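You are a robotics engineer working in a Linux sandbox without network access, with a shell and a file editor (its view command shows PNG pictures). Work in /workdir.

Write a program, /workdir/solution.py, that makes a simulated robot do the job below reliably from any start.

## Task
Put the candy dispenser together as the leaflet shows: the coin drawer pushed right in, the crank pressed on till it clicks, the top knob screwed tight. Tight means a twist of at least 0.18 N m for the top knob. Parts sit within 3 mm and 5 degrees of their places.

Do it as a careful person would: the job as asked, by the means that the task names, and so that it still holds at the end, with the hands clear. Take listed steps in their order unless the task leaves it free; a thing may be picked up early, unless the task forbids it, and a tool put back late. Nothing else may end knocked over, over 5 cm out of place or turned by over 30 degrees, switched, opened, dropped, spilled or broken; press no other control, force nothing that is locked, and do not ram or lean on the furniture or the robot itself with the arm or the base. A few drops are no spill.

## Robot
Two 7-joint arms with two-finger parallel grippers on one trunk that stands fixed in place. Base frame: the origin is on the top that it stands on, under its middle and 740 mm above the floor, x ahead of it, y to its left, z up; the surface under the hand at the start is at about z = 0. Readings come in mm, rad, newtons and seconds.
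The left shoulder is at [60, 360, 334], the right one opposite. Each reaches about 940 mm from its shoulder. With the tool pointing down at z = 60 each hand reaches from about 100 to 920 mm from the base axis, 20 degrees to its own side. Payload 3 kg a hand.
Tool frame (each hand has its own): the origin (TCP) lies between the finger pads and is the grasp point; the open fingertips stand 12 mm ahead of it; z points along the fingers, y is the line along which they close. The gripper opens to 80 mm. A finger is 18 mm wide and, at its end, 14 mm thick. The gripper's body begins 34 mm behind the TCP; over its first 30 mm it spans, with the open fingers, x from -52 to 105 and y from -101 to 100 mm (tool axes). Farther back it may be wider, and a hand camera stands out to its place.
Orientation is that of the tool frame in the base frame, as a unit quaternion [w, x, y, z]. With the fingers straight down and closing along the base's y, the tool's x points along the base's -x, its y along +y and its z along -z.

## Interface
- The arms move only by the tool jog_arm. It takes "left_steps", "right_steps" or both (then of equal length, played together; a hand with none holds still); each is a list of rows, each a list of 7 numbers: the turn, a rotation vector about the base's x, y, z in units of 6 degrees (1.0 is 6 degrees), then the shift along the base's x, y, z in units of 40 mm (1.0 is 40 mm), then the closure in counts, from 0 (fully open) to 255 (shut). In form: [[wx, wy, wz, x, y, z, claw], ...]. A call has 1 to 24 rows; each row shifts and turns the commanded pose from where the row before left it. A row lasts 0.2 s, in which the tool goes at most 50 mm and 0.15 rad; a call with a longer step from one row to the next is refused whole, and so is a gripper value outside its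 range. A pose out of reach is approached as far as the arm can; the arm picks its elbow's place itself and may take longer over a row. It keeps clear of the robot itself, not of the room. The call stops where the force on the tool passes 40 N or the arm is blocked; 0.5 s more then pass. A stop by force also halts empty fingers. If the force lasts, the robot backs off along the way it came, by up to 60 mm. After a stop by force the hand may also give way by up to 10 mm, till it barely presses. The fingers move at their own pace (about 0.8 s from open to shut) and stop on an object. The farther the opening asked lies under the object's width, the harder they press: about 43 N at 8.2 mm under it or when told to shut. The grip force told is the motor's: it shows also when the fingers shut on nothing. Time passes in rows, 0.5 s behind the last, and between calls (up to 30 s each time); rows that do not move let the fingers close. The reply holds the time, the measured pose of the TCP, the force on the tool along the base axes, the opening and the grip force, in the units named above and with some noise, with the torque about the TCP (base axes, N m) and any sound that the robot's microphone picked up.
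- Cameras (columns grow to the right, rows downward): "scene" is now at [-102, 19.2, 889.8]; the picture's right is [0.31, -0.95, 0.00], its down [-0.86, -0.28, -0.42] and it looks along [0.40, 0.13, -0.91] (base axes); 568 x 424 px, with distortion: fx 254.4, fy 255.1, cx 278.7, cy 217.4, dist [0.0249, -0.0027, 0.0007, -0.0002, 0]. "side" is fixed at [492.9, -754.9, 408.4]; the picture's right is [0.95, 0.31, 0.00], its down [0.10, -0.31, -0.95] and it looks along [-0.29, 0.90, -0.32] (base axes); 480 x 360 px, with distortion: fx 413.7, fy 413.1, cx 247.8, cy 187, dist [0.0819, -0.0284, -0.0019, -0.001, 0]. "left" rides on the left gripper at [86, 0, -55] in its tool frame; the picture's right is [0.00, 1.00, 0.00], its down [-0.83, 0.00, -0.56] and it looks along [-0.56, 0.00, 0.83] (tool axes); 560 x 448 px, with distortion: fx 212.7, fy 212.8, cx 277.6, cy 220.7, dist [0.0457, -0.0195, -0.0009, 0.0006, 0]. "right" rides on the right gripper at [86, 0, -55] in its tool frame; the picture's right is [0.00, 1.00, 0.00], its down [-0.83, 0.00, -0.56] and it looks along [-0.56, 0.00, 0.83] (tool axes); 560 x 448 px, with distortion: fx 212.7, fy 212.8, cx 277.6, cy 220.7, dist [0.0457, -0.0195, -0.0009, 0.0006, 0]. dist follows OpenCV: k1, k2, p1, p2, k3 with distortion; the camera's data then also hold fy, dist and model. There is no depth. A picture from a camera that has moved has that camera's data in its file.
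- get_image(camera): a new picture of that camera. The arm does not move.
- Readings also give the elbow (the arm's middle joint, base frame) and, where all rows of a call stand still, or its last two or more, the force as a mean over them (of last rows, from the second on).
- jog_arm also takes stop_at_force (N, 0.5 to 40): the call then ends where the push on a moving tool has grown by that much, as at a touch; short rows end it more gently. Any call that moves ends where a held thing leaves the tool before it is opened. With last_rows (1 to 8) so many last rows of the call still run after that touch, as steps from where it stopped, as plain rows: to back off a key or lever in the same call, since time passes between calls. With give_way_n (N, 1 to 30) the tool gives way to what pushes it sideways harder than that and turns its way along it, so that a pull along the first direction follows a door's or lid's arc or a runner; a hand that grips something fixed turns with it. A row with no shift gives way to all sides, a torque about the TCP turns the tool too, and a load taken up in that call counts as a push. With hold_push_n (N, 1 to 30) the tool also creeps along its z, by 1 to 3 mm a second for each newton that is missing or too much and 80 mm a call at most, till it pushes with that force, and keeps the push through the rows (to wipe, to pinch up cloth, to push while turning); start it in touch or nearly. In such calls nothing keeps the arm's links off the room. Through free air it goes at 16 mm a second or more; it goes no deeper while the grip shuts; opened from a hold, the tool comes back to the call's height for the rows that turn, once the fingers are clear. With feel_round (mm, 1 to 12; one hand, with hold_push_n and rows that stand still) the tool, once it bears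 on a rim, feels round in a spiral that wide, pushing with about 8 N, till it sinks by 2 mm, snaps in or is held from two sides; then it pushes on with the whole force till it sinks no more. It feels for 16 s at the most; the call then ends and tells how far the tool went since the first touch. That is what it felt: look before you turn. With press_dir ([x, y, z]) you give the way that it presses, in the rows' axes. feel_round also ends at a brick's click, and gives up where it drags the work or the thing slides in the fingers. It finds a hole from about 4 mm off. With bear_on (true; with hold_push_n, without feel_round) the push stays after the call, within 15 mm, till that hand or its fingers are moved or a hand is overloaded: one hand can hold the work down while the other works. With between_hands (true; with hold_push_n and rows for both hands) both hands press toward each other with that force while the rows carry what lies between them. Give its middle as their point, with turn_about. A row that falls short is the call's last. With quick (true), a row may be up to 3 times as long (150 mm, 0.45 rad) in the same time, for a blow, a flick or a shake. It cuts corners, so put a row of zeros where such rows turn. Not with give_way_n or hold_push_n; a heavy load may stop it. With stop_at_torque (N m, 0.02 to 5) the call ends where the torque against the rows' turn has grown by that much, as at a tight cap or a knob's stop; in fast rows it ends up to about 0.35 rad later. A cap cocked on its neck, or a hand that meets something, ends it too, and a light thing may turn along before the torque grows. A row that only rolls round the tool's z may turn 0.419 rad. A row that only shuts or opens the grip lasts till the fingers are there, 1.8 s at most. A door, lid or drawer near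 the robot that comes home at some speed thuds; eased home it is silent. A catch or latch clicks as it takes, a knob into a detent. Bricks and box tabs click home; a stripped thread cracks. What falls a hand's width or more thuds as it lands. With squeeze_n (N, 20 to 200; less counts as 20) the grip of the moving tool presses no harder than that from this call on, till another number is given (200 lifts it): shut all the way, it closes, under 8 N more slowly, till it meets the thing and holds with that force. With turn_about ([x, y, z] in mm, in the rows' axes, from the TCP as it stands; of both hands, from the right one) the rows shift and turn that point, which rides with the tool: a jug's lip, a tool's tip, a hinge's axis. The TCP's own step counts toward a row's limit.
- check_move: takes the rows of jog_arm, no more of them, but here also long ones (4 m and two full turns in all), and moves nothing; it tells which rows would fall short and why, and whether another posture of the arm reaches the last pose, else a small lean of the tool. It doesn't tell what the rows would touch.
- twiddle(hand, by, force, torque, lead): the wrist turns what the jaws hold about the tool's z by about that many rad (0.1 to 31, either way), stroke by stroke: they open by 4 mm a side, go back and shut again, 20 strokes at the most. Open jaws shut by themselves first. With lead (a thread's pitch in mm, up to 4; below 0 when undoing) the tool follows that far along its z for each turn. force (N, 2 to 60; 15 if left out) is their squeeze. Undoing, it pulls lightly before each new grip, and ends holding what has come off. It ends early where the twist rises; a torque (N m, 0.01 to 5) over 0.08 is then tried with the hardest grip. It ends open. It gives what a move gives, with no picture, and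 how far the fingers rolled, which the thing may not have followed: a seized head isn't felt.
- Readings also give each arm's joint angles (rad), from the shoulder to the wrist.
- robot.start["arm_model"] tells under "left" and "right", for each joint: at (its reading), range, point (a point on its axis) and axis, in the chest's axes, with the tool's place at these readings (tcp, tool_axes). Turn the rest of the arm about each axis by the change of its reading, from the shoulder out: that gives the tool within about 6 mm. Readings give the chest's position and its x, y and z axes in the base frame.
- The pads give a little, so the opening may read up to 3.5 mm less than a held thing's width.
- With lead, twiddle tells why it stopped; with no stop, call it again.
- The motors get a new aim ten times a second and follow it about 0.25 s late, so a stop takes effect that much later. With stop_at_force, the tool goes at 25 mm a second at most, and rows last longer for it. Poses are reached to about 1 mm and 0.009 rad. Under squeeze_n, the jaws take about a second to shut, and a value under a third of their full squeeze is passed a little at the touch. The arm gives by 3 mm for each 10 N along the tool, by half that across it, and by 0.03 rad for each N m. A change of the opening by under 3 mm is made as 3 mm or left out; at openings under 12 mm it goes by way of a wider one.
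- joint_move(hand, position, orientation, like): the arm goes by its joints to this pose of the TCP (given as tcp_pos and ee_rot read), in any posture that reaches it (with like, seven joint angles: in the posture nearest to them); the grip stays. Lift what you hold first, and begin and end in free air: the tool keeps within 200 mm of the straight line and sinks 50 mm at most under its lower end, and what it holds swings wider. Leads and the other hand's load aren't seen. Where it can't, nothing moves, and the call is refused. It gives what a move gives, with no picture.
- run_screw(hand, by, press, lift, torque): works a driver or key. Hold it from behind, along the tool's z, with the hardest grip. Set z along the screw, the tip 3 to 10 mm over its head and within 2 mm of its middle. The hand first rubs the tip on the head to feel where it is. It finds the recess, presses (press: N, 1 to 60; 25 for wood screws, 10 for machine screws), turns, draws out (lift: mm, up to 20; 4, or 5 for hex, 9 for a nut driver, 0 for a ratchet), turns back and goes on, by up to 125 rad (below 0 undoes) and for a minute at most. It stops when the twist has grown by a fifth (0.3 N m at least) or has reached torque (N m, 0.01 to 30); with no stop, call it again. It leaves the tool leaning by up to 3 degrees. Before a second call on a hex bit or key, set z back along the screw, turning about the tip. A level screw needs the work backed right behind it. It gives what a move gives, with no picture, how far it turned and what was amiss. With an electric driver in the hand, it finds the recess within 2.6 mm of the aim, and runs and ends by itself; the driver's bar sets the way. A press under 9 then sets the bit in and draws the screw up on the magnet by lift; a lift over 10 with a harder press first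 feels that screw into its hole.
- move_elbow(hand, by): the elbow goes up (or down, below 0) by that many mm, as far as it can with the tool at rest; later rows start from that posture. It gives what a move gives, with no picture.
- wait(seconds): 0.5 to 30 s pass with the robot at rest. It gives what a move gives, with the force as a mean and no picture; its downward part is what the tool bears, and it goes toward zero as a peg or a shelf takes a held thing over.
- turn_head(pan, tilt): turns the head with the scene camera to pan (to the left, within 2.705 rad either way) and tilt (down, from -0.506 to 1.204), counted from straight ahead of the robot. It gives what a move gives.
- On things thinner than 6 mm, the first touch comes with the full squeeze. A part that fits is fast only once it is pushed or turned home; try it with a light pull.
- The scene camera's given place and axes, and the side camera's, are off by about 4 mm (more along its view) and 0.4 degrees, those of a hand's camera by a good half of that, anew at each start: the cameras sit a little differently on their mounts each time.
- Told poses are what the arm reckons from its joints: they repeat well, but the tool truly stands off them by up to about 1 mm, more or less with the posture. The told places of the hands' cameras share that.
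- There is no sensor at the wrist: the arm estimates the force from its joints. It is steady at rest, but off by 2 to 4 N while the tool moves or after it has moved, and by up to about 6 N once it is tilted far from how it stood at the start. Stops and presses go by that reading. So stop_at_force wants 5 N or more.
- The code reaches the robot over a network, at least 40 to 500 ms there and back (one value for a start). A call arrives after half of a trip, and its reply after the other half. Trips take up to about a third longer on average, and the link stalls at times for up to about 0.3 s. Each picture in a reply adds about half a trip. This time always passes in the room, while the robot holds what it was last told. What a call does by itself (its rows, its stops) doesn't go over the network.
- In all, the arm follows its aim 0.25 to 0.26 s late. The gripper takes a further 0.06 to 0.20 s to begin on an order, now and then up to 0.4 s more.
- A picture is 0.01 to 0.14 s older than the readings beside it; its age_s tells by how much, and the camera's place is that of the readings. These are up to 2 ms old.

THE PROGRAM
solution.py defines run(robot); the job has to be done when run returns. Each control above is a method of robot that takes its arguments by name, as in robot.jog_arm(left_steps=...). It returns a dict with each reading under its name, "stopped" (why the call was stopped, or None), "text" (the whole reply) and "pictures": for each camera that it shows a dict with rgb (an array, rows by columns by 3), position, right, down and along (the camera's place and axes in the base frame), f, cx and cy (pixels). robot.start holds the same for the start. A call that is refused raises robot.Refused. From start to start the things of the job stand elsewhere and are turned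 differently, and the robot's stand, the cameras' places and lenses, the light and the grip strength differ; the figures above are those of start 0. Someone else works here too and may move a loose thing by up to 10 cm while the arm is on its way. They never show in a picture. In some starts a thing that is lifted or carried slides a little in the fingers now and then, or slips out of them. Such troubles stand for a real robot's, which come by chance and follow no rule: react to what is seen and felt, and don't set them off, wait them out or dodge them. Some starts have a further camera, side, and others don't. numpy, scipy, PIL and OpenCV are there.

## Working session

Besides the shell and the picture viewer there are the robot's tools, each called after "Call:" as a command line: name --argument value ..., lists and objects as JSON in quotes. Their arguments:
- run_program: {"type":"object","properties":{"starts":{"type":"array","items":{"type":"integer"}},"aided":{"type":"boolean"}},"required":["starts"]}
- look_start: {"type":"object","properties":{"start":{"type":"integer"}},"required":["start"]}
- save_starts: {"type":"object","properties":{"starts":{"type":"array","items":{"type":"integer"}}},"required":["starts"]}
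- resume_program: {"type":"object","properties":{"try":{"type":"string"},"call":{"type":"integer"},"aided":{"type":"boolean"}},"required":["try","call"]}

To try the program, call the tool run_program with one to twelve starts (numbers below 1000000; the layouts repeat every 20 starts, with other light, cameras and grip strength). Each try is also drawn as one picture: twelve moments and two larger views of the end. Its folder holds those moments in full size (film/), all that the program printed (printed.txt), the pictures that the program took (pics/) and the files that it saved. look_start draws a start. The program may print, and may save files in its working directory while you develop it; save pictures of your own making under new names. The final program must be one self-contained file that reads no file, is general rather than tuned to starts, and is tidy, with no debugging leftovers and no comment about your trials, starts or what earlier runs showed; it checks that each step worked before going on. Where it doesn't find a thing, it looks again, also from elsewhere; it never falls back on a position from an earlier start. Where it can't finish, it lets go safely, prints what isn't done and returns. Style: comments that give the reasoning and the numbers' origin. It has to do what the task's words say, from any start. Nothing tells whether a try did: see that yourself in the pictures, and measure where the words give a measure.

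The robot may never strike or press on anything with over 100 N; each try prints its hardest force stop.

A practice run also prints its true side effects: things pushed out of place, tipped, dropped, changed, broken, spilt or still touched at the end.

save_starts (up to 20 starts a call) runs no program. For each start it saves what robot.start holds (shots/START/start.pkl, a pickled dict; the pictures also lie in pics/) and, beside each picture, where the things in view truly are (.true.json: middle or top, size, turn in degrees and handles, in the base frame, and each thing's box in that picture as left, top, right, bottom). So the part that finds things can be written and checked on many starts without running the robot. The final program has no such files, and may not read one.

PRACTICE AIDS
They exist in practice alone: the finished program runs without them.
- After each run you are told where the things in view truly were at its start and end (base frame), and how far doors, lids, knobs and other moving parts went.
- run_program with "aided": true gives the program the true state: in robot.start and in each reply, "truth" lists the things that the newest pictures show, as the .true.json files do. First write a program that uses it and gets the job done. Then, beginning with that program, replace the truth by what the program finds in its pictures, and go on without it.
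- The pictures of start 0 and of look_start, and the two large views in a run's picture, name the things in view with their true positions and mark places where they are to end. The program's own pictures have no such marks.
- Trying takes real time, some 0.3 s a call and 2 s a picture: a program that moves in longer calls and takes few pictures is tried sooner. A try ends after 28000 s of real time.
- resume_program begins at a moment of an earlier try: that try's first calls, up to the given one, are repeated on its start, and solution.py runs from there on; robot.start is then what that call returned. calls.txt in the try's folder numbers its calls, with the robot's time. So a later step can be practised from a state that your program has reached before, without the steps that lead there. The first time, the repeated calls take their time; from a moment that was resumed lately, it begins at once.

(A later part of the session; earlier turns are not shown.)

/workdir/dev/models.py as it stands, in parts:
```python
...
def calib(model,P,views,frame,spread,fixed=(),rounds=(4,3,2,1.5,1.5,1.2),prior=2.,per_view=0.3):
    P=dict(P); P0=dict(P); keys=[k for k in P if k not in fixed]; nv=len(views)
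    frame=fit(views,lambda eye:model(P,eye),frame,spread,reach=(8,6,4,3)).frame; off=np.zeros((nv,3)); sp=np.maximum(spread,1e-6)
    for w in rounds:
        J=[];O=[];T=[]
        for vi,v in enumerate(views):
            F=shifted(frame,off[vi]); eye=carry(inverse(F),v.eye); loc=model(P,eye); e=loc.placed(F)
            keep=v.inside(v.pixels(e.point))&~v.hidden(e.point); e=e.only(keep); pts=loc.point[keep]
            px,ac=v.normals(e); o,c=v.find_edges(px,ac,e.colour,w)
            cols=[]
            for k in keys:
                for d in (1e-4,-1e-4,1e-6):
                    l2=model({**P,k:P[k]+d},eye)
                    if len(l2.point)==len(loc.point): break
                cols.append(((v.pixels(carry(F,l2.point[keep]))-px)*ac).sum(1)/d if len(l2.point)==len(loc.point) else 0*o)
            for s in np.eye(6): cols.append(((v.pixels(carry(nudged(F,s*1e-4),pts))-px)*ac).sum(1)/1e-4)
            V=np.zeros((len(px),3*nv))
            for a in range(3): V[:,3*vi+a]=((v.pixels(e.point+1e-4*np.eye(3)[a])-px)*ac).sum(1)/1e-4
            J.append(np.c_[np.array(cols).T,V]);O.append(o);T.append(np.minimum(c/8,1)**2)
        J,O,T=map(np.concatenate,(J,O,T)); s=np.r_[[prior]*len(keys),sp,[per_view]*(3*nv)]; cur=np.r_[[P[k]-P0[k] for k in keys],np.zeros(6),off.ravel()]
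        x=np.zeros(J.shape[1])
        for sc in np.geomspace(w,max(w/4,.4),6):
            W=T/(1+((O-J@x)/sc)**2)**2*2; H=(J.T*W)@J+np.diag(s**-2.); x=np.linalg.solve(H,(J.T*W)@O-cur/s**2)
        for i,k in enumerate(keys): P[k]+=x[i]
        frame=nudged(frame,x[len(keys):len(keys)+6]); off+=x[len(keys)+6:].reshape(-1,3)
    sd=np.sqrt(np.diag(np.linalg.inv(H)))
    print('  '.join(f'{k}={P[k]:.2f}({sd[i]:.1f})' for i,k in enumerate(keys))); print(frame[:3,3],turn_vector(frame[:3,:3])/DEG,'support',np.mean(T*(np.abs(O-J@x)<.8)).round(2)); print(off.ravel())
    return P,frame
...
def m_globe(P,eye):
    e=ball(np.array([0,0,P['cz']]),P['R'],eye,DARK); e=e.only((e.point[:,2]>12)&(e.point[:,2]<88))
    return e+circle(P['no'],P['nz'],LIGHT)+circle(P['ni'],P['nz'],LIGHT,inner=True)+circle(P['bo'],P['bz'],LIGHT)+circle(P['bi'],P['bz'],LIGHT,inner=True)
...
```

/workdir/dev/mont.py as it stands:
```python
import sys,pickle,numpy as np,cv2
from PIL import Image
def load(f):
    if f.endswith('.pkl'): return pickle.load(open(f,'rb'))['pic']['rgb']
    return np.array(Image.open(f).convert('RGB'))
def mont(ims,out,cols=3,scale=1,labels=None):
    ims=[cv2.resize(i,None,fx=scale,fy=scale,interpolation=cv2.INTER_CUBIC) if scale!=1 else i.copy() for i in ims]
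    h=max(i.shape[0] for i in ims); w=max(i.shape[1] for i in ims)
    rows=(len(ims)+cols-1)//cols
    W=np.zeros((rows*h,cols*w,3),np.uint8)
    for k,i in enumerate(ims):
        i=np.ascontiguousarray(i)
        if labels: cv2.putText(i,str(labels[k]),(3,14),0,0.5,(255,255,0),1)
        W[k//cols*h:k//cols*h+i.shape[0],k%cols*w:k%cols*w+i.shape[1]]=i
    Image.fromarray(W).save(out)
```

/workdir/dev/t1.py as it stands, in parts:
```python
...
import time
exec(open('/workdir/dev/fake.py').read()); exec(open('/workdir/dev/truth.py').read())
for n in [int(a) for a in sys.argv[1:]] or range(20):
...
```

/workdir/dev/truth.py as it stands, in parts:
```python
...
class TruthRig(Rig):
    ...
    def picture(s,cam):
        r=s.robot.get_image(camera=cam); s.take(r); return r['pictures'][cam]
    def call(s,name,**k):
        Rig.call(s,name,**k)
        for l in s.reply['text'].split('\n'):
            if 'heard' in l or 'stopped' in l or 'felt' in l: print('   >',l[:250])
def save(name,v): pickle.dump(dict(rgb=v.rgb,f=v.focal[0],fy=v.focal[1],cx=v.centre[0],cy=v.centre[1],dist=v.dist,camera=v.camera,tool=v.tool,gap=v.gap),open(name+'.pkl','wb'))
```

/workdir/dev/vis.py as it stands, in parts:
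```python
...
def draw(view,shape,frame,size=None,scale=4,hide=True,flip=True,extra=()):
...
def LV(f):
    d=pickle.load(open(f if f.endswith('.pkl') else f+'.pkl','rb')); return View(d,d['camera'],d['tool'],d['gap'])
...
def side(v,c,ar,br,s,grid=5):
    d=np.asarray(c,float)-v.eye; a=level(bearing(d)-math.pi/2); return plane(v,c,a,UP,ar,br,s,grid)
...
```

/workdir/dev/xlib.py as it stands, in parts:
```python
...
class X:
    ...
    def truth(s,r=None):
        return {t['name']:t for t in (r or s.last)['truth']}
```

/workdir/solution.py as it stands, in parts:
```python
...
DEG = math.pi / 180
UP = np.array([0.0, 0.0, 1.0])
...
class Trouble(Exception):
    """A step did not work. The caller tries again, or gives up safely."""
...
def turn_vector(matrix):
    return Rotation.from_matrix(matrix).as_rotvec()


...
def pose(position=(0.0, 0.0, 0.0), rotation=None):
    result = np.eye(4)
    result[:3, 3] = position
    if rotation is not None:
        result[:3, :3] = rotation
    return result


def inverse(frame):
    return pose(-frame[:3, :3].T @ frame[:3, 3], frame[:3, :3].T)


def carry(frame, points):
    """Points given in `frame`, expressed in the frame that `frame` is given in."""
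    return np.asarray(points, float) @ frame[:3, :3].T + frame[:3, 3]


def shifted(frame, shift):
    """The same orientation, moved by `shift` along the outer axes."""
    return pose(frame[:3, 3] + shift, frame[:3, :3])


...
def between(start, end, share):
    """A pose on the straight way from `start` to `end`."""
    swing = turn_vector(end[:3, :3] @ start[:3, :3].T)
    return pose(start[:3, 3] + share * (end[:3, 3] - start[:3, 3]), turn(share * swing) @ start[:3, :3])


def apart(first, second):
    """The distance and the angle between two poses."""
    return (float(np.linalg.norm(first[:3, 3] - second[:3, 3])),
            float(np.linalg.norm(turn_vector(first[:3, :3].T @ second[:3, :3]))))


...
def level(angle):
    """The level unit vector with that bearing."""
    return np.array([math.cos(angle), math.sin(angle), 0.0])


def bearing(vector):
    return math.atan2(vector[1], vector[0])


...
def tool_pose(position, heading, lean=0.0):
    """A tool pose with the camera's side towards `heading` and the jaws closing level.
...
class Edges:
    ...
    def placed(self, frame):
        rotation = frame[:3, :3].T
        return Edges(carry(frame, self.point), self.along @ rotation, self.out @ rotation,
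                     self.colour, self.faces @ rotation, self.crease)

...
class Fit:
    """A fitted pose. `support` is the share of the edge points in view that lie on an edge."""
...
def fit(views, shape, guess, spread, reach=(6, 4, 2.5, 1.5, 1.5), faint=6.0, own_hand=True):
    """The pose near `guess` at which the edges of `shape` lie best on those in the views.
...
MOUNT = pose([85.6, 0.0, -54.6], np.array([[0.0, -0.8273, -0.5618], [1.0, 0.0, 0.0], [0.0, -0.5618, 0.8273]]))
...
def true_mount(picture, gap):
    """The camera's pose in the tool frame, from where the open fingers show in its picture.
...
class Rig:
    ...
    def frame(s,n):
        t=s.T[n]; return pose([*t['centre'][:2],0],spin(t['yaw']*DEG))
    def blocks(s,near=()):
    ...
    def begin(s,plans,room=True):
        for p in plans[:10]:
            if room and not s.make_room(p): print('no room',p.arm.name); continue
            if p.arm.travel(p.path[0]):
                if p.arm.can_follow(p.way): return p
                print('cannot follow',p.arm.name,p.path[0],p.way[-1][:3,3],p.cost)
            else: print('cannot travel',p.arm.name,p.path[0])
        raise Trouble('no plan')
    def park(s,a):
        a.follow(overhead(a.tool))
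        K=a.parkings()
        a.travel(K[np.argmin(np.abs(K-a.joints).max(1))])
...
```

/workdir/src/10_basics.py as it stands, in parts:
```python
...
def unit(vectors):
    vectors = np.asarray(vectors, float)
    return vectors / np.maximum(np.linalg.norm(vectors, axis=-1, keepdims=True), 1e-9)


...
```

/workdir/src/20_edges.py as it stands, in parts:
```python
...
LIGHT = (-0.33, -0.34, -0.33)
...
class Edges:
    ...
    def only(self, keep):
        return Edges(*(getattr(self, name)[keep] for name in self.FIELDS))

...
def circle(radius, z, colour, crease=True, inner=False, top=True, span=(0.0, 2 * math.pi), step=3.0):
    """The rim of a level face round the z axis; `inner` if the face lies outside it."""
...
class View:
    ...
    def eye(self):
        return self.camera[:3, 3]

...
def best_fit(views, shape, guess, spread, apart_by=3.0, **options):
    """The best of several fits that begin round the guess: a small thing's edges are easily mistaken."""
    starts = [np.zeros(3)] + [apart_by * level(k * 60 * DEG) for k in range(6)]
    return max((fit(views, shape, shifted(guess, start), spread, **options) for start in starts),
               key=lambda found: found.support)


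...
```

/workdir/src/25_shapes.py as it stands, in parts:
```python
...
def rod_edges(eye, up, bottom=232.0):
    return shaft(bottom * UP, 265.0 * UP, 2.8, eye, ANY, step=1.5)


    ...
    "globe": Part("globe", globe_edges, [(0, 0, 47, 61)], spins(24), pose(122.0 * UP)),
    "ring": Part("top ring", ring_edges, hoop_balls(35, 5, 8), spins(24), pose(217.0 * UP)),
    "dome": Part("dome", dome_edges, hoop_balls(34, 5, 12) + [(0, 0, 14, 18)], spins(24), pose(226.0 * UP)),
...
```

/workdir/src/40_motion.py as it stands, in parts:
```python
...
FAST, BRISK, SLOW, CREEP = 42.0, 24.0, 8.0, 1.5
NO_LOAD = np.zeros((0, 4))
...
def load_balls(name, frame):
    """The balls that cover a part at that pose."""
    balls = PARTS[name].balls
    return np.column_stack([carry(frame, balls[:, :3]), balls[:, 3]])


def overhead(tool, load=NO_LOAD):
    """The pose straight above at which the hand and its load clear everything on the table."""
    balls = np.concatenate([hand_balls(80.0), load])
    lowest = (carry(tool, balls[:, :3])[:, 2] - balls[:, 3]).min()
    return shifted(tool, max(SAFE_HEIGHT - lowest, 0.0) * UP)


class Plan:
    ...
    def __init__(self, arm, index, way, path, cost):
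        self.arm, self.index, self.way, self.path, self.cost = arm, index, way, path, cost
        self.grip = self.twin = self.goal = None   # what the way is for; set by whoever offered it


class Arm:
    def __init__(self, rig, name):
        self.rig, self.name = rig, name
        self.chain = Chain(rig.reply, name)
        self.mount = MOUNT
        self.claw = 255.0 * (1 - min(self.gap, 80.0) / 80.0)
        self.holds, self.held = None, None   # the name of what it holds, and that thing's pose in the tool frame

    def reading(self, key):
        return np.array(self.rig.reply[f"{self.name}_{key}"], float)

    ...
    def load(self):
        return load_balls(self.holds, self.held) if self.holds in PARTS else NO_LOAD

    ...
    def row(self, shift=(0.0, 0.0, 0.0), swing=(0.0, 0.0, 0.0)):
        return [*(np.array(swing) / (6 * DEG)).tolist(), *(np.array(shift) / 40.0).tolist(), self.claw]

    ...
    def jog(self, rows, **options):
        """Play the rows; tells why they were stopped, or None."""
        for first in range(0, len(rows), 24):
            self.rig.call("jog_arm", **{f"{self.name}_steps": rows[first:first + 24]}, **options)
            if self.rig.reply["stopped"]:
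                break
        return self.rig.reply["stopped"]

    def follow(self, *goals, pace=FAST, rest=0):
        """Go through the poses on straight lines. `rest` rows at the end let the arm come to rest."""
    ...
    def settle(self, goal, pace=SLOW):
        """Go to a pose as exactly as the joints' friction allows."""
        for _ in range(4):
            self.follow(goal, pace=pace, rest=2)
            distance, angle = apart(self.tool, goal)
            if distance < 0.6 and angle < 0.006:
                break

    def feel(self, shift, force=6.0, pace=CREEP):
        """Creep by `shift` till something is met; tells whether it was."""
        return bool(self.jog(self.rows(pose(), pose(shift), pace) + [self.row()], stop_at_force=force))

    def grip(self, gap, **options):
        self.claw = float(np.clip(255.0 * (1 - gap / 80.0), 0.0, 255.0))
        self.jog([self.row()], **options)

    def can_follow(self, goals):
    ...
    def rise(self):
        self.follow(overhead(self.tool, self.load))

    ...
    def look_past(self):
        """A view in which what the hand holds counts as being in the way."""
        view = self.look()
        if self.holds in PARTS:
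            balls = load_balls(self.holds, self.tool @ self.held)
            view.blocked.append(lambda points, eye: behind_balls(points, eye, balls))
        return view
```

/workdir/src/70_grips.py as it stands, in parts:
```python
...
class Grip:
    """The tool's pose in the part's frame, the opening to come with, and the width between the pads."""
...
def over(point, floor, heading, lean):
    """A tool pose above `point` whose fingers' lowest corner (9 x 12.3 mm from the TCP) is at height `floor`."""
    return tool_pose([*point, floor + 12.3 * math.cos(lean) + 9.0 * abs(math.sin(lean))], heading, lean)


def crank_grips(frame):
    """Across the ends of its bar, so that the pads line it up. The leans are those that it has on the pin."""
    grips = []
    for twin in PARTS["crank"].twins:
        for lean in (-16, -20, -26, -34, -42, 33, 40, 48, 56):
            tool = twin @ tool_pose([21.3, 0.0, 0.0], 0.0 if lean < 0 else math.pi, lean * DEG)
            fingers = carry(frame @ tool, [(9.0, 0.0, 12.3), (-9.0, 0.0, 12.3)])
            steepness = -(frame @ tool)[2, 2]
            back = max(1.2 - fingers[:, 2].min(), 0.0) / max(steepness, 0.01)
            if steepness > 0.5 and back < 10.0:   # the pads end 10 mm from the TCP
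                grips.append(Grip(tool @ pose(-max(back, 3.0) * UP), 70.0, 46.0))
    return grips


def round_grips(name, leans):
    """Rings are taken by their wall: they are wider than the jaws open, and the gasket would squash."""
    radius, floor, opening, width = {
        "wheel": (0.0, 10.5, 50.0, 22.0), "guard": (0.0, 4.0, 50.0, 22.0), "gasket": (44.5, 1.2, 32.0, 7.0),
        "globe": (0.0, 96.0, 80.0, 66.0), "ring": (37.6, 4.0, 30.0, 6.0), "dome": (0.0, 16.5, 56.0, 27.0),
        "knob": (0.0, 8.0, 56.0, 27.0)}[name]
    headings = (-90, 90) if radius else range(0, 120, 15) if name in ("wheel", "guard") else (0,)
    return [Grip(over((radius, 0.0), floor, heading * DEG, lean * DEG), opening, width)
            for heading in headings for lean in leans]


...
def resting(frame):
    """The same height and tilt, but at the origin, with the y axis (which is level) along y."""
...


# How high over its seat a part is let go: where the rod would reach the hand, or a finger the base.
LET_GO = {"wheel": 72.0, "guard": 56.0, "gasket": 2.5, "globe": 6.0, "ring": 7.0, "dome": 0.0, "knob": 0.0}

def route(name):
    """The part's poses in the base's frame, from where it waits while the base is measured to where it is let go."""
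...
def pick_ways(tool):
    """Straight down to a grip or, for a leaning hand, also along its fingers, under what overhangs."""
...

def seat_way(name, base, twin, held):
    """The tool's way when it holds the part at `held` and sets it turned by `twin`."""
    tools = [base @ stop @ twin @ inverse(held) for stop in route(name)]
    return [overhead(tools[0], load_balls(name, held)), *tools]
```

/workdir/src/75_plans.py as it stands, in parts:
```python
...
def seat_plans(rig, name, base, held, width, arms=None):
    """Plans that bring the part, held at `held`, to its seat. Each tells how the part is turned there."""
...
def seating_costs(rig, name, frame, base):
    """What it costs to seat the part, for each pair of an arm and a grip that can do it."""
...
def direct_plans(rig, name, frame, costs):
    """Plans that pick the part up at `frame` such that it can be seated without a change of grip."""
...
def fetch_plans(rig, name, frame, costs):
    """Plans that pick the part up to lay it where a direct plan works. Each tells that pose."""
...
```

```bash
cd /workdir && python3 - <<'E'
p='/workdir/src/70_grips.py'; s=open(p).read()
a=s.index('def crank_grips'); b=s.index('def round_grips')
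s=s[:a]+'''def crank_grips(frame):
    """Across the ends of its bar, so that the pads line it up. The leans are those that it has on the pin."""
    grips, middle = [], carry(frame, 21.3 * AHEAD)
    for twin in PARTS["crank"].twins:
        for lean in (-15, -19, -30, -40, 33, 40, 48, 56, 62):
            tool = frame @ twin @ tool_pose([0.0, 0.0, 0.0], 0.0 if lean < 0 else math.pi, lean * DEG)
            if tool[2, 2] < -0.5:
                tool = over(middle[:2], max(middle[2] - 11.0, 1.2), bearing(tool[:3, 0]), math.asin(tool[2, 0]))
                grips.append(Grip(inverse(frame) @ tool, 70.0, 46.0))
    return grips


'''+s[b:]
a=s.index('def seat_way')
s=s[:a]+'''def lookouts(tool, base):
    """Two poses beside `tool` from which the camera sees the rod past the load, from ways 90 degrees apart."""
    camera = tool @ MOUNT
    ahead = level(bearing(camera[:3, 2]))
    shift = (base[:3, 3] - camera[:3, 3]) * [1.0, 1.0, 0.0] - 50.0 * ahead
    return [shifted(tool, shift + side * 52.0 * np.cross(UP, ahead)) for side in (-1, 1)]


def seat_way(name, base, twin, held):
    """The tool's way when it holds the part at `held` and sets it turned by `twin`."""
    tools = [base @ stop @ twin @ inverse(held) for stop in route(name)]
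    if name not in ("drawer", "crank"):
        tools = lookouts(tools[0], base) + tools
    return [overhead(tools[0], load_balls(name, held)), *tools]
'''
open(p,'w').write(s)
E
cat > src/80_steps.py <<'E'


# ---------------------------------------------------------------------------
# Taking a part and laying it down
# ---------------------------------------------------------------------------

def measure_lying(name, views, guess):
    """The pose of a part on the table: only its place and its turn about the upright are open."""
    rest, edges = resting(guess), PARTS[name].edges
    to_part = inverse(rest)
    turns = 0.2 if len(PARTS[name].twins) < 24 else 0.0
    found = best_fit(views, lambda eye, up: edges(carry(to_part, eye), rest[2, :3]).placed(rest), guess @ to_part,
                     [6.0, 6.0, 0.02, 0.0, 0.0, turns], reach=(9, 6, 4, 2.5, 1.5, 1.5))
    return Fit(found.frame @ rest, found.support, found.count)


def measure_held(arm, view):
    """Where the part sits in the hand: it may have shifted as the jaws shut, or slid since."""
    part = PARTS[arm.holds]
    turns = 0.03 if len(part.twins) < 24 else 0.0
    found = fit([view], part.edges, arm.tool @ arm.held, [1.5, 1.5, 1.5, 0.03, 0.03, turns])
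    change = inverse(arm.tool @ arm.held) @ found.frame
    print("  in hand", arm.holds, change[:3, 3], turn_vector(change[:3, :3]) / DEG, round(found.support, 2), found.count, arm.gap)
    return found


def come_down(arm, tool):
    """Go on to a pose at the table; the last stretch, where the fingers could meet something, by feel."""
    distance = apart(arm.tool, tool)[0]
    arm.follow(between(tool, arm.tool, min(26.0 / distance, 1.0)), pace=SLOW * 1.5, rest=1)
    if arm.feel(tool[:3, 3] - arm.tool[:3, 3], force=8.0, pace=2.5):
        return False
    if apart(arm.tool, tool)[0] > 0.7:
        arm.settle(tool)
    return True


def take(rig, name, plans):
    """Pick the part up by the first plan that works out, after a close look. Gives that plan."""
    plan = rig.begin(plans)
    arm, grip, (*above, hover, tool) = plan.arm, plan.grip, plan.way
    arm.set_gap(grip.opening)
    arm.follow(*above, hover, rest=2)
    found = measure_lying(name, [arm.look()], rig.places[name])
    move = found.frame @ inverse(rig.places[name])
    print(" take", name, arm.name, "lean", round(math.asin(tool[2, 0]) / DEG), found.frame[:3, 3], apart(move @ tool, tool), round(found.support, 2), found.count)
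    rig.places[name] = found.frame
    tool = move @ tool
    if not come_down(arm, tool):
        raise Trouble(f"a finger met something on its way to the {PARTS[name].title}")
    held = inverse(arm.tool) @ found.frame
    arm.grip(0.0)
    print("  gap", arm.gap, arm.force, arm.reading("grip_force"))
    if not grip.width - 5.0 < arm.gap < grip.width + 3.0:
        raise Trouble(f"the jaws did not shut on the {PARTS[name].title}")
    # The jaws have centred it between them.
    held[1, 3] -= (held @ plan.centre)[1, 3]
    arm.holds, arm.held = name, held
    del rig.places[name]
    arm.follow(between(arm.tool, hover, 0.2), pace=SLOW)
    arm.follow(hover, pace=BRISK, rest=2)
    found = measure_held(arm, arm.look())
    arm.follow(*above[::-1])
    return plan


def lay_down(rig, arm, goal):
    """Lay what the hand holds on the table at `goal`."""
    name = arm.holds
    twins = [pose()] if name == "crank" else PARTS[name].twins
    ways = [way for twin in twins for way in pick_ways(goal @ twin @ inverse(arm.held))]
    plan = rig.begin(rig.plans(ways, [arm], gap=arm.gap + 20.0, load=NO_LOAD, blocks=rig.blocks()))
    *above, hover, tool = plan.way
    arm.follow(*above, hover, rest=1)
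    come_down(arm, shifted(tool, 0.5 * UP))
    rig.places[name] = tool @ arm.held
    arm.release()
    arm.follow(between(arm.tool, hover, 0.4), pace=SLOW)
    arm.follow(hover, *above[::-1])


def pick_up(rig, name):
    """Take the part with a grip that can seat it; first move it to where that works, if need be."""
    costs = seating_costs(rig, name, rig.places[name], rig.places["base"])
    plans = direct_plans(rig, name, rig.places[name], costs)
    if not plans:
        plan = take(rig, name, fetch_plans(rig, name, rig.places[name], costs))
        lay_down(rig, plan.arm, plan.goal)
        plans = direct_plans(rig, name, rig.places[name], costs)
    return take(rig, name, plans).arm


# ---------------------------------------------------------------------------
# Seating the parts
# ---------------------------------------------------------------------------

def measure_base(rig, views):
    found = fit(views, base_edges, rig.places["base"], [5.0, 5.0, 0.7, 0.0, 0.0, 0.1], reach=(9, 6, 4, 2.5, 1.5, 1.5))
    print("  base", found.frame[:3, 3], bearing(found.frame[:3, 0]) / DEG, round(found.support, 2), found.count)
    return found


def stack(rig, arm):
    """Bring the part down over the rod."""
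    name = arm.holds
    plan = rig.begin(seat_plans(rig, name, rig.places["base"], arm.held, arm.gap, [arm]))
    views = []
    arm.follow(plan.way[0])
    for lookout in plan.way[1:3]:
        arm.follow(lookout, pace=BRISK, rest=2)
        views.append(arm.look_past())
    base = rig.places["base"] = measure_base(rig, views).frame
    bottom = 257.0 if "dome" in rig.built else 232.0
    rod = fit(views, lambda eye, up: rod_edges(eye, up, bottom), base, [1.5, 1.5, 0.0, 0.0, 0.0, 0.0], reach=(4, 2.5, 1.5, 1.5))
    print("  rod", rod.frame[:3, 3] - base[:3, 3], round(rod.support, 2), rod.count)
    if name != "globe":
        base = rod.frame
    for view in views:
        view.blocked = []
    found = measure_held(arm, views[-1])
    if name != "globe":
        arm.held = inverse(arm.tool) @ found.frame
    seat = base @ PARTS[name].seat @ plan.twin

    def tool_at(height):
        return shifted(seat, (height - PARTS[name].seat[2, 3]) * UP) @ inverse(arm.held)

    def height():
        return (arm.tool @ arm.held)[2, 3] - base[2, 3]

    def report(tag):
        print("  ", tag, (inverse(base) @ arm.tool @ arm.held)[:3, 3], arm.force)

    last = PARTS[name].seat[2, 3] + LET_GO[name]
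    arm.follow(tool_at(ROD_TOP + 20.0), pace=BRISK)
    if name in ("wheel", "guard", "dome", "knob"):
        arm.settle(tool_at(ROD_TOP + 4.0))
        report("over")
        goal = max(ROD_TOP - 10.0, last) if name != "knob" else 250.0
        met = arm.feel(tool_at(goal)[:3, 3] - arm.tool[:3, 3], pace=1.0)
        report(f"in {met}")
        if name == "knob":
            return
        met = arm.feel(tool_at(last)[:3, 3] - arm.tool[:3, 3], force=8.0, pace=4.0 if name != "dome" else 2.0)
        report(f"down {met}")
    else:
        arm.follow(tool_at(last + 20.0), pace=SLOW * 1.5, rest=2)
        views = [arm.look_past()]
        measure_base(rig, views)
        views[0].blocked = []
        measure_held(arm, views[0])
        arm.settle(tool_at(last + 10.0))
        report("over")
        met = arm.feel(tool_at(last)[:3, 3] - arm.tool[:3, 3])
        report(f"down {met}")
    arm.release()
    rig.built.append(name)
    arm.follow(shifted(arm.tool, 15.0 * UP), pace=SLOW)
    arm.follow(shifted(arm.tool, 50.0 * UP), pace=BRISK, rest=2)
    found = fit([arm.look()], PARTS[name].edges, seat, [1.5, 1.5, 3.0, 0.03, 0.03, 0.2 if name in ("wheel", "guard") else 0.0])
    change = inverse(seat) @ found.frame
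    print("  seated", change[:3, 3], turn_vector(change[:3, :3]) / DEG, round(found.support, 2), found.count)
    arm.rise()
E
python3 - <<'E'
p='/workdir/src/40_motion.py'; s=open(p).read()
s=s.replace('''    def grip(self, gap, **options):
        self.claw = float(np.clip(255.0 * (1 - gap / 80.0), 0.0, 255.0))
        self.jog([self.row()], **options)
''','''    def set_gap(self, gap):
        """The opening to take on during the next move."""
        self.claw = float(np.clip(255.0 * (1 - gap / 80.0), 0.0, 255.0))

    def grip(self, gap, **options):
        self.set_gap(gap)
        self.jog([self.row()], **options)

    def release(self):
        self.grip(self.gap + 18.0)
        self.holds = None
''')
s=s.replace("        self.claw = 255.0 * (1 - min(self.gap, 80.0) / 80.0)\n","        self.set_gap(self.gap)\n")
s=s.replace("self.grip = self.twin = self.goal = None","self.grip = self.twin = self.goal = None")
open(p,'w').write(s)
p='/workdir/src/80_steps.py'; s=open(p).read()
s=s.replace('''    held = inverse(arm.tool) @ found.frame
    arm.grip(0.0)''','''    # The jaws centre it between them, so it can be off only in the other two directions.
    held = shifted(inverse(tool) @ found.frame, (inverse(arm.tool) @ tool)[:3, 3] * [1.0, 0.0, 1.0])
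    arm.grip(0.0)''')
s=s.replace('''    # The jaws have centred it between them.
    held[1, 3] -= (held @ plan.centre)[1, 3]
''','')
open(p,'w').write(s)
p='/workdir/dev/truth.py'; s=open(p).read()
s+='''
_look=Arm.look; _N=[0]
def look(s):
    v=_look(s); _N[0]+=1; save('v%03d_%s'%(_N[0],s.holds or ''),v); print('    [v%03d]'%_N[0],end=''); return v
Arm.look=look
def setup(robot):
    g=TruthRig(robot); g.take(robot.start)
    for a in g.arms: f=true_mount(robot.start['pictures'][a.name],80); a.mount=f.frame; print('mount',f.support)
    for a in g.arms: a.follow(shifted(a.tool,[0,0,100]))
    for a in g.arms: g.park(a)
    g.picture('scene')
    if len(g.places)<11:
        for a in g.arms: g.picture(a.name)
    print(sorted(g.places)); return g
'''
open(p,'w').write(s)
E
cat > dev/e11.py <<'E'
def run(robot):
    g=setup(robot)
    for name in list(PARTS)[2:]:
        print('==',name,g.reply['clock'])
        a=pick_up(g,name); stack(g,a)
    for k in range(3):
        g.call('twiddle',hand=a.name,by=12,force=20,torque=0.25,lead=1.0); print(g.reply['text'])
    a.holds=None; a.follow(shifted(a.tool,60*UP),pace=SLOW); a.look()
E
cat > build.sh <<'E'
#!/bin/bash
cd /workdir; cat src/*.py "$@" > solution.py; python3 -c "import ast;ast.parse(open('solution.py').read())"
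E
chmod +x build.sh; ./build.sh dev/truth.py dev/e11.py
```

```text
(no output)
```

Call:
run_program --starts '[6,16]' --aided true

```text
start 6: the program crashed; ended at 173 s after 108 calls; force stops 0; side effects: gum globe is still touched; picture: runs/017_start6/film.png
truly, at the start (base frame, mm): candy dispenser base middle [330.0, -2.0, 134.0], turned 1.0 degrees; dispensing wheel middle [141.0, -73.0, 11.0], turned 64.0 degrees; guard plate middle [298.0, -438.0, 9.0], turned 171.0 degrees; globe gasket middle [384.0, -301.0, 5.0], turned -19.0 degrees; dispenser globe middle [199.0, 156.0, 53.0], turned 155.0 degrees; top ring middle [476.0, 19.0, 6.0], turned 19.0 degrees; dispenser dome middle [418.0, 368.0, 14.0], turned -49.0 degrees; coin drawer middle [198.0, 449.0, 11.0], turned -158.0 degrees; dispenser crank middle [226.0, -242.0, 9.0], turned 22.0 degrees; top knob middle [230.0, -135.0, 13.0], turned -139.0 degrees; leaflet middle [566.0, -272.0, 133.0], turned -88.0 degrees
truly, at the end (base frame, mm): candy dispenser base middle [330.0, -2.0, 134.0], turned 1.0 degrees; dispensing wheel middle [329.0, 1.0, 111.0], turned 121.0 degrees; guard plate middle [330.0, 1.0, 131.0], turned -119.0 degrees; globe gasket middle [331.0, 1.0, 127.0], turned 28.0 degrees; dispenser globe middle [199.0, 156.0, 53.0], turned 155.0 degrees; top ring middle [476.0, 19.0, 6.0], turned 19.0 degrees; dispenser dome middle [418.0, 368.0, 14.0], turned -49.0 degrees; coin drawer middle [198.0, 449.0, 11.0], turned -158.0 degrees; dispenser crank middle [226.0, -242.0, 9.0], turned 22.0 degrees; top knob middle [230.0, -135.0, 13.0], turned -139.0 degrees
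36   0.33] -88.51629803467499 0.67 537
  rod [ 0.97  1.06 -0.  ] 0.74 88
  in hand wheel [-0.25 -0.1   0.48] [-0.21  0.26 -0.29] 0.82 136 21.1
   over [  0.28   0.06 272.26] [ 1.1 -1.  -3.5]
   in False [  0.48  -0.24 257.06] [-1.1 -1.2 -2.9]
   down False [  0.38  -0.14 170.96] [ 0.8 -0.1 -3.3]
    [v005]  seated [-0.61  1.15 -2.46] [-0.87 -0.45 -0.46] 0.91 227
== guard 57.1
    [v006] take guard right lean 47 [ 297.65 -437.12    0.  ] (0.9514344415244184, 0.008411007814141861) 0.83 248
  gap 21.1 [ 0.3 -3.4 -1. ] 34.8
    [v007]  in hand guard [-0.14  0.19 -0.96] [-1.35 -1.15  0.47] 0.84 170 21.1
    [v008]    [v009]  base [328.24  -0.13   0.34] -89.09565108745878 0.72 489
  rod [ 1.01  0.54 -0.  ] 0.64 88
  in hand guard [-0.13  0.23 -1.38] [-1.04 -1.4   0.65] 0.78 170 21.1
   over [  0.14  -0.08 272.4 ] [ 1.7 -1.   0.3]
   in False [  0.44   0.32 256.9 ] [-0.8 -2.1 -0.5]
   down False [  0.04   0.42 178.4 ] [0.4 0.  0. ]
    [v010]  seated [ 0.32  0.35 -1.59] [-0.08 -0.11  0.14] 0.86 250
== gasket 105.7
    [v011] take gasket left lean 47 [ 384.49 -300.24   -0.  ] (0.9052345555129038, 3.649649381332711e-11) 0.78 157
  gap 6.4 [ 1.4 -0.7 -0.3] 35.2
    [v012]  in hand gasket [2.25 0.67 1.32] [ 1.21  0.77 -0.  ] 0.93 121 6.4
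    [v013]    [v014]  base [329.57   2.58   0.39] -89.35381919347707 0.5 699
  rod [ 1.41 -1.39  0.  ] 0.7 88
  in hand gasket [2.34 0.66 1.12] [ 2.02  1.17 -0.  ] 0.93 121 6.4
    [v015]  base [329.9    1.19   0.28] -89.18343355552958 0.42 131
  in hand gasket [ 0.12  0.02 -0.11] [ 0.28  0.47 -0.  ] 0.82 121 6.4
   over [  0.22  -0.11 134.2 ] [ 0.6  0.4 -1.5]
   down False [ -0.07   0.1  124.1 ] [ 0.6  0.6 -2. ]
    [v016]  seated [-0.41 -1.47  3.67] [-0.65 -0.78 -0.  ] 0.6 153
== globe 153.5
    [v017] take globe right lean 0 [198.57 155.26  -0.  ] (0.8557040610183206, 1.3768681527631324e-10) 0.44 385
  gap 75.5 [ 0.9 -1.5  0.7] 34.9
Traceback (most recent call last):
  File "solution.py", line 1557, in run
    a=pick_up(g,name); stack(g,a)
  File "solution.py", line 1439, in pick_up
    return take(rig, name, plans).arm
           ~~~~^^^^^^^^^^^^^^^^^^
  File "solution.py", line 1406, in take
    raise Trouble(f"the jaws did not shut on the {PARTS[name].title}")
<run_path>.Trouble: the jaws did not shut on the globe

start 16: the program crashed; ended at 218 s after 118 calls; force stops 0; side effects: gum globe is still touched; picture: runs/017_start16/film.png
truly, at the start (base frame, mm): candy dispenser base middle [409.0, 64.0, 134.0], turned -22.0 degrees; dispensing wheel middle [164.0, -57.0, 11.0], turned 81.0 degrees; guard plate middle [331.0, -354.0, 9.0], turned 158.0 degrees; globe gasket middle [238.0, 99.0, 5.0], turned -83.0 degrees; dispenser globe middle [373.0, 261.0, 53.0], turned -82.0 degrees; top ring middle [330.0, -136.0, 6.0], turned 21.0 degrees; dispenser dome middle [421.0, 407.0, 14.0], turned -62.0 degrees; coin drawer middle [222.0, 404.0, 11.0], turned 144.0 degrees; dispenser crank middle [108.0, -170.0, 9.0], turned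 -55.0 degrees; top knob middle [251.0, -43.0, 13.0], turned -52.0 degrees; leaflet middle [573.0, -250.0, 133.0], turned -89.0 degrees
truly, at the end (base frame, mm): candy dispenser base middle [409.0, 64.0, 134.0], turned -22.0 degrees; dispensing wheel middle [410.0, 66.0, 111.0], turned 96.0 degrees; guard plate middle [410.0, 66.0, 131.0], turned -24.0 degrees; globe gasket middle [411.0, 66.0, 127.0], turned -109.0 degrees; dispenser globe middle [373.0, 261.0, 53.0], turned -82.0 degrees; top ring middle [330.0, -136.0, 6.0], turned 21.0 degrees; dispenser dome middle [421.0, 407.0, 14.0], turned -62.0 degrees; coin drawer middle [222.0, 404.0, 11.0], turned 144.0 degrees; dispenser crank middle [108.0, -170.0, 9.0], turned -55.0 degrees; top knob middle [251.0, -43.0, 13.0], turned -52.0 degrees
5.4   -0.08] -112.2304391228519 0.75 488
  rod [ 1.37  0.68 -0.  ] 0.83 88
  in hand wheel [0.61 0.22 0.31] [-0.71  0.82 -0.86] 0.82 132 20.0
   over [  0.07   0.29 271.8 ] [ 0.5  0.1 -0.2]
   in False [  0.22   0.46 257.4 ] [1.7 0.9 0.3]
   down False [  0.06  -0.07 171.7 ] [ 2.   0.9 -0.2]
    [v005]  seated [-0.47  1.1  -2.  ] [-0.14 -0.15 -1.43] 0.92 227
== guard 69.5
    [v006] take guard left lean 47 [ 331.45 -354.26   -0.  ] (0.5248334232165898, 0.0018833930530199937) 1.0 243
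  gap 20.2 [-1.5  0.9  2.1] 39.0
    [v007]  in hand guard [-0.01 -0.14 -0.9 ] [ 0.21  0.53 -0.48] 0.92 149 20.2
    [v008]    [v009]  base [408.02  65.16   0.  ] -112.34225653572625 0.79 544
  rod [ 1.26  0.58 -0.  ] 0.78 88
  in hand guard [-0.02 -0.13 -0.78] [ 0.57  0.16 -0.7 ] 0.85 148 20.2
   over [ -0.34  -0.77 272.22] [ 0.7  0.3 -0.4]
   in False [ -0.66  -0.53 258.52] [1.2 1.  0.3]
   down False [ -0.15  -0.66 178.22] [0.6 1.7 1.3]
    [v010]  seated [-0.79 -0.7  -0.57] [-0.3   0.7  -1.55] 0.91 243
== gasket 134.1
    [v011] take gasket right lean 47 [238.52  99.5   -0.  ] (0.7262440772663291, 3.081379074758206e-11) 0.99 156
  gap 6.5 [ 0.8 -0.8 -0.4] 38.8
    [v012]  in hand gasket [-0.2   2.46  0.97] [-0.21 -0.77 -0.  ] 1.0 121 6.5
    [v013]    [v014]  base [410.76  65.72   0.07] -112.43046033528837 0.75 709
  rod [-0.28  0.12  0.  ] 0.79 88
  in hand gasket [-0.15  2.57  1.15] [-0.12 -1.06 -0.  ] 0.98 121 6.5
    [v015]  base [410.79  65.58  -0.25] -112.13310415764299 0.54 134
  in hand gasket [ 0.01 -0.02  0.11] [ 0.02 -0.15 -0.  ] 0.86 121 6.5
   over [  0.29  -0.25 134.65] [ 0.1 -0.9 -0.2]
   down False [  0.06   0.34 124.5 ] [-0.4 -0.3 -1.1]
    [v016]  seated [-0.38 -0.06  0.22] [-0.19  0.05  0.  ] 0.61 153
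== globe 202.9
    [v017] take globe right lean 0 [373.57 261.02  -0.  ] (0.5680837116161843, 7.684871198470471e-11) 0.76 384
  gap 76.0 [ 0.5 -0.7  1. ] 39.6
Traceback (most recent call last):
  File "solution.py", line 1557, in run
    a=pick_up(g,name); stack(g,a)
  File "solution.py", line 1439, in pick_up
    return take(rig, name, plans).arm
           ~~~~^^^^^^^^^^^^^^^^^^
  File "solution.py", line 1406, in take
    raise Trouble(f"the jaws did not shut on the {PARTS[name].title}")
<run_path>.Trouble: the jaws did not shut on the globe
```

```bash
cd /workdir && ls runs/017_start6 runs/017_start16 | head -60 && cat > /tmp/a.py <<'E'
exec(open('/workdir/dev/vis.py').read())
ims=[]
for f in ('runs/014_start18/globe_1','runs/014_start18/globe_2'):
    ims.append(side(LV(f),[369.9,320.6,0],(-65,65),(-25,125),0.25,10))
v=LV('runs/017_start16/v017_'); ims.append(side(v,[373.57,261.02,0],(-65,65),(-25,125),0.25,10))
mont(ims,'pics/m1.png',3)
E
python3 /tmp/a.py
```

```text
runs/017_start16:
calls.txt
film
film.png
pics
printed.txt
solution.py
v001_.pkl
v002_wheel.pkl
v003_wheel.pkl
v004_wheel.pkl
v005_.pkl
v006_.pkl
v007_guard.pkl
v008_guard.pkl
v009_guard.pkl
v010_.pkl
v011_.pkl
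v012_gasket.pkl
v013_gasket.pkl
v014_gasket.pkl
v015_gasket.pkl
v016_.pkl
v017_.pkl

runs/017_start6:
calls.txt
film
film.png
pics
printed.txt
solution.py
v001_.pkl
v002_wheel.pkl
v003_wheel.pkl
v004_wheel.pkl
v005_.pkl
v006_.pkl
v007_guard.pkl
v008_guard.pkl
v009_guard.pkl
v010_.pkl
v011_.pkl
v012_gasket.pkl
v013_gasket.pkl
v014_gasket.pkl
v015_gasket.pkl
v016_.pkl
v017_.pkl
```

View /workdir/pics/m1.png

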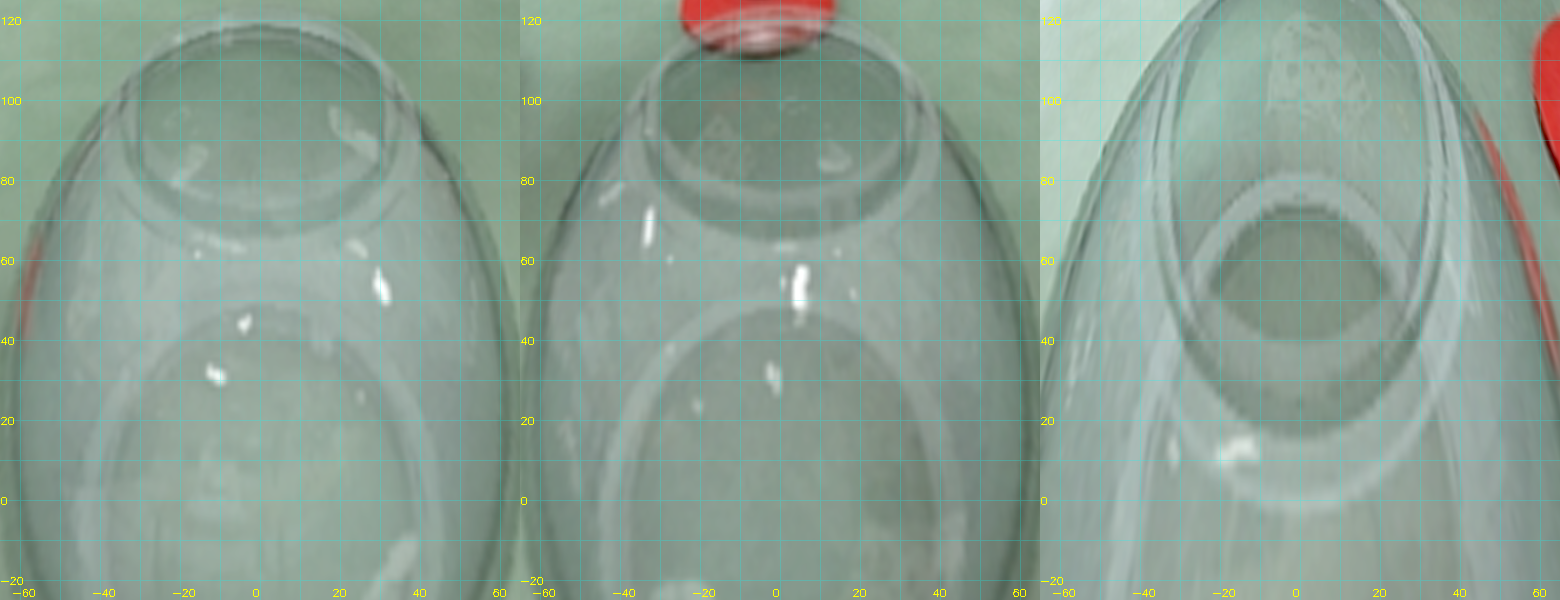

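```bash
cd /workdir && sed -i 's/fit(views,lambda eye:model(P,eye)/fit(views,lambda eye,up:model(P,eye)/' dev/models.py && cat > /tmp/a.py <<'E'
exec(open('/workdir/dev/vis.py').read()); exec(open('/workdir/dev/models.py').read())
def m2(P,eye):
    e=m_globe(P,eye); s=circle(P['so'],P['sz'],LIGHT)+circle(P['no'],P['sz'],LIGHT,inner=True)
    return e+s.only((s.point[:,:2]@unit(eye[:2]))>8)
V=[LV(f'runs/014_start18/globe_{i}') for i in range(4)]
P=dict(R=61.1,cz=47.2,no=32.8,ni=30.4,nz=105,bo=43.9,bi=37,bz=9.2,so=38,sz=97)
P,F=calib(m2,P,V,pose([369.9,320.6,0]),[3,3,0,0,0,0],fixed=('nz',))
ims=[draw(v,lambda e,u:m2(P,e),F,500) for v in V[1:]]
mont(ims,'pics/m1.png',3)
E
python3 /tmp/a.py
```

```text
R=60.96(0.1)  cz=47.40(0.2)  no=34.11(0.1)  ni=30.35(0.1)  bo=43.84(0.1)  bi=36.93(0.1)  bz=9.59(0.2)  so=38.63(0.1)  sz=98.62(0.2)
[369.89 320.54  -0.  ] [-0. -0. -0.] support 0.59
[-0.79  0.42  0.15 -0.12 -0.02 -0.06  0.33 -0.19 -0.44  0.57 -0.21 -0.12]
```

```bash
cd /workdir && sed -i 's/"globe": (0.0, 96.0, 80.0, 66.0)/"globe": (0.0, 99.4, 80.0, 66.0)/; s/"globe": 6.0, "ring": 7.0/"globe": 2.5, "ring": 4.0/' src/70_grips.py && sed -i 's/spins(24), pose(217.0 \* UP)/spins(24), pose(220.5 * UP)/' src/25_shapes.py && tail -22 runs/017_start6/calls.txt | cut -c1-150; echo; tail -16 runs/017_start16/calls.txt | cut -c1-150
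python3 - <<'E'
p='/workdir/dev/truth.py'; s=open(p).read()
s+='''
def resume(robot,n,built,places=None):
    """dev only: pick up in the middle of an earlier try"""
    st=pickle.load(open(f'/workdir/shots/{n}/start.pkl','rb'))
    robot.start.setdefault('arm_model',st['arm_model'])
    g=TruthRig(robot); g.built=list(built)
    for a in g.arms: a.mount=true_mount(st['pictures'][a.name],80).frame
    import json,glob
    for k in (n%20,n%20+20,n%20+40):
        for f in sorted(glob.glob(f'/workdir/shots/{k}/pics/*.true.json')): g.take(dict(truth=json.load(open(f))['things']))
    g.places.update(places or {}); g.picture('scene'); return g
'''
open(p,'w').write(s)
E
```

```text
87 139.3 s jog_arm
88 139.4 s get_image
89 141.1 s jog_arm
90 144.5 s jog_arm
91 144.6 s get_image
92 146.1 s jog_arm
93 148.3 s jog_arm
94 149.3 s jog_arm
95 150.3 s jog_arm
96 151.9 s jog_arm
97 152.1 s get_image
98 153.5 s jog_arm
99 157.2 s joint_move
100 159.1 s joint_move
101 161.1 s joint_move
102 162.7 s joint_move
103 162.8 s check_move
104 166.1 s jog_arm
105 166.2 s get_image
106 168.0 s jog_arm
107 171.0 s jog_arm
108 172.5 s jog_arm

103 190.3 s jog_arm
104 191.8 s jog_arm
105 193.3 s jog_arm
106 195.8 s jog_arm
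107 197.4 s jog_arm
108 198.7 s jog_arm
109 200.6 s jog_arm
110 201.0 s get_image
111 202.9 s jog_arm
112 206.1 s joint_move
113 206.5 s check_move
114 209.4 s jog_arm
115 209.8 s get_image
116 212.0 s jog_arm
117 215.3 s jog_arm
118 217.4 s jog_arm
```

```bash
cd /workdir && cat > dev/e11.py <<'E'
def run(robot):
    g=resume(robot,16,['wheel','guard','gasket'])
    for name in list(PARTS)[5:]:
        print('==',name,g.reply['clock'])
        a=pick_up(g,name); stack(g,a)
    for k in range(2):
        g.call('twiddle',hand=a.name,by=12,force=20,torque=0.25,lead=1.0); print(g.reply['text'])
    a.holds=None; a.set_gap(a.gap); a.follow(shifted(a.tool,60*UP),pace=SLOW); a.look()
E
./build.sh dev/truth.py dev/e11.py
```

```text
(no output)
```

Call:
resume_program --try "runs/017_start16" --call 111 --aided true

```text
start 16: the program crashed; ended at 400 s after 113 calls; force stops 0; side effects: none; picture: runs/018_start16/film.png
truly, at the start (base frame, mm): candy dispenser base middle [409.0, 64.0, 134.0], turned -22.0 degrees; dispensing wheel middle [164.0, -57.0, 11.0], turned 81.0 degrees; guard plate middle [331.0, -354.0, 9.0], turned 158.0 degrees; globe gasket middle [238.0, 99.0, 5.0], turned -83.0 degrees; dispenser globe middle [373.0, 261.0, 53.0], turned -82.0 degrees; top ring middle [330.0, -136.0, 6.0], turned 21.0 degrees; dispenser dome middle [421.0, 407.0, 14.0], turned -62.0 degrees; coin drawer middle [222.0, 404.0, 11.0], turned 144.0 degrees; dispenser crank middle [108.0, -170.0, 9.0], turned -55.0 degrees; top knob middle [251.0, -43.0, 13.0], turned -52.0 degrees; leaflet middle [573.0, -250.0, 133.0], turned -89.0 degrees
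truly, at the end (base frame, mm): candy dispenser base middle [409.0, 64.0, 134.0], turned -22.0 degrees; dispensing wheel middle [410.0, 66.0, 111.0], turned 96.0 degrees; guard plate middle [410.0, 66.0, 131.0], turned -24.0 degrees; globe gasket middle [411.0, 66.0, 127.0], turned -109.0 degrees; dispenser globe middle [411.0, 66.0, 179.0], turned -98.0 degrees; top ring middle [411.0, 66.0, 230.0], turned 38.0 degrees; dispenser dome middle [410.0, 66.0, 245.0], turned -118.0 degrees; coin drawer middle [222.0, 404.0, 11.0], turned 144.0 degrees; dispenser crank middle [108.0, -170.0, 9.0], turned -55.0 degrees; top knob middle [410.0, 66.0, 277.0], turned -22.0 degrees; leaflet middle [573.0, -250.0, 133.0], turned -89.0 degrees
hand ring [-0.02  0.02  0.  ] [ 0.07 -0.06 -0.  ] 0.58 108 5.8
   over [ -0.55   0.01 234.31] [ 1.1  0.1 -0.3]
   > stopped in row 8 (left hand): the force on the tool changed by as much as was asked; the commanded pose now lies on the row's line, as far along as the tool got
   down True [ -0.06   0.65 226.91] [1.2 0.3 0.1]
    [v012]  seated [ 0.48 -1.05  2.48] [-0.71 -0.39  0.  ] 0.68 157
== dome 309.2
    [v013] take dome left lean 0 [420.99 406.05  -0.  ] (0.9460013999616981, 6.149164447069157e-11) 0.91 140
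  gap 28.5 [-0.7 -0.7  1.7] 39.3
    [v014]  in hand dome [ 0.    0.43 -0.62] [ 0.02 -0.27 -0.  ] 0.87 103 28.5
    [v015]    [v016]  base [408.66  65.     0.12] -112.74948050659619 0.38 765
  rod [ 1.19  0.79 -0.  ] 0.82 88
  in hand dome [-0.03  0.98 -1.93] [ 0.85 -0.09  0.  ] 0.83 101 28.2
   over [  0.18  -0.19 271.64] [ 2.   0.3 -1.9]
   in False [  0.27  -0.15 258.34] [ 1.7  0.4 -1.5]
   > stopped in row 17 (left hand): the force on the tool changed by as much as was asked; the commanded pose now lies on the row's line, as far along as the tool got
   down True [  0.05  -0.   230.44] [0.2 1.1 1.2]
    [v017]  seated [ 0.89 -0.34  3.39] [ 1.52 -0.03 -0.  ] 0.75 140
== knob 361.2
    [v018] take knob left lean 0 [250.56 -43.26   0.  ] (0.5128105739453541, 1.5746927216249696e-11) 0.71 92
  gap 26.5 [1.9 0.5 0.6] 38.2
    [v019]  in hand knob [-0.65  0.71  0.07] [-0.47 -0.39  0.  ] 0.25 63 25.5
    [v020]    [v021]  base [410.45  65.38   0.08] -112.69538286504446 0.38 940
  rod [-0.69  0.2  -0.  ] 0.75 20
  in hand knob [ 1.07 -0.64  0.34] [ 0.32  0.26 -0.  ] 0.26 71 25.5
   > stopped in row 4 (left hand): the held thing left the tool; the commanded pose is now the measured one
Traceback (most recent call last):
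  File "solution.py", line 1568, in run
    a=pick_up(g,name); stack(g,a)
                       ~~~~~^^^^^
  File "solution.py", line 1486, in stack
    arm.settle(tool_at(ROD_TOP + 4.0))
    ~~~~~~~~~~^^^^^^^^^^^^^^^^^^^^^^^^
  File "solution.py", line 948, in settle
    self.follow(goal, pace=pace, rest=2)
    ~~~~~~~~~~~^^^^^^^^^^^^^^^^^^^^^^^^^
  File "solution.py", line 943, in follow
    raise Trouble(f"the {self.name} hand did not get where it was sent")
<run_path>.Trouble: the left hand did not get where it was sent
```

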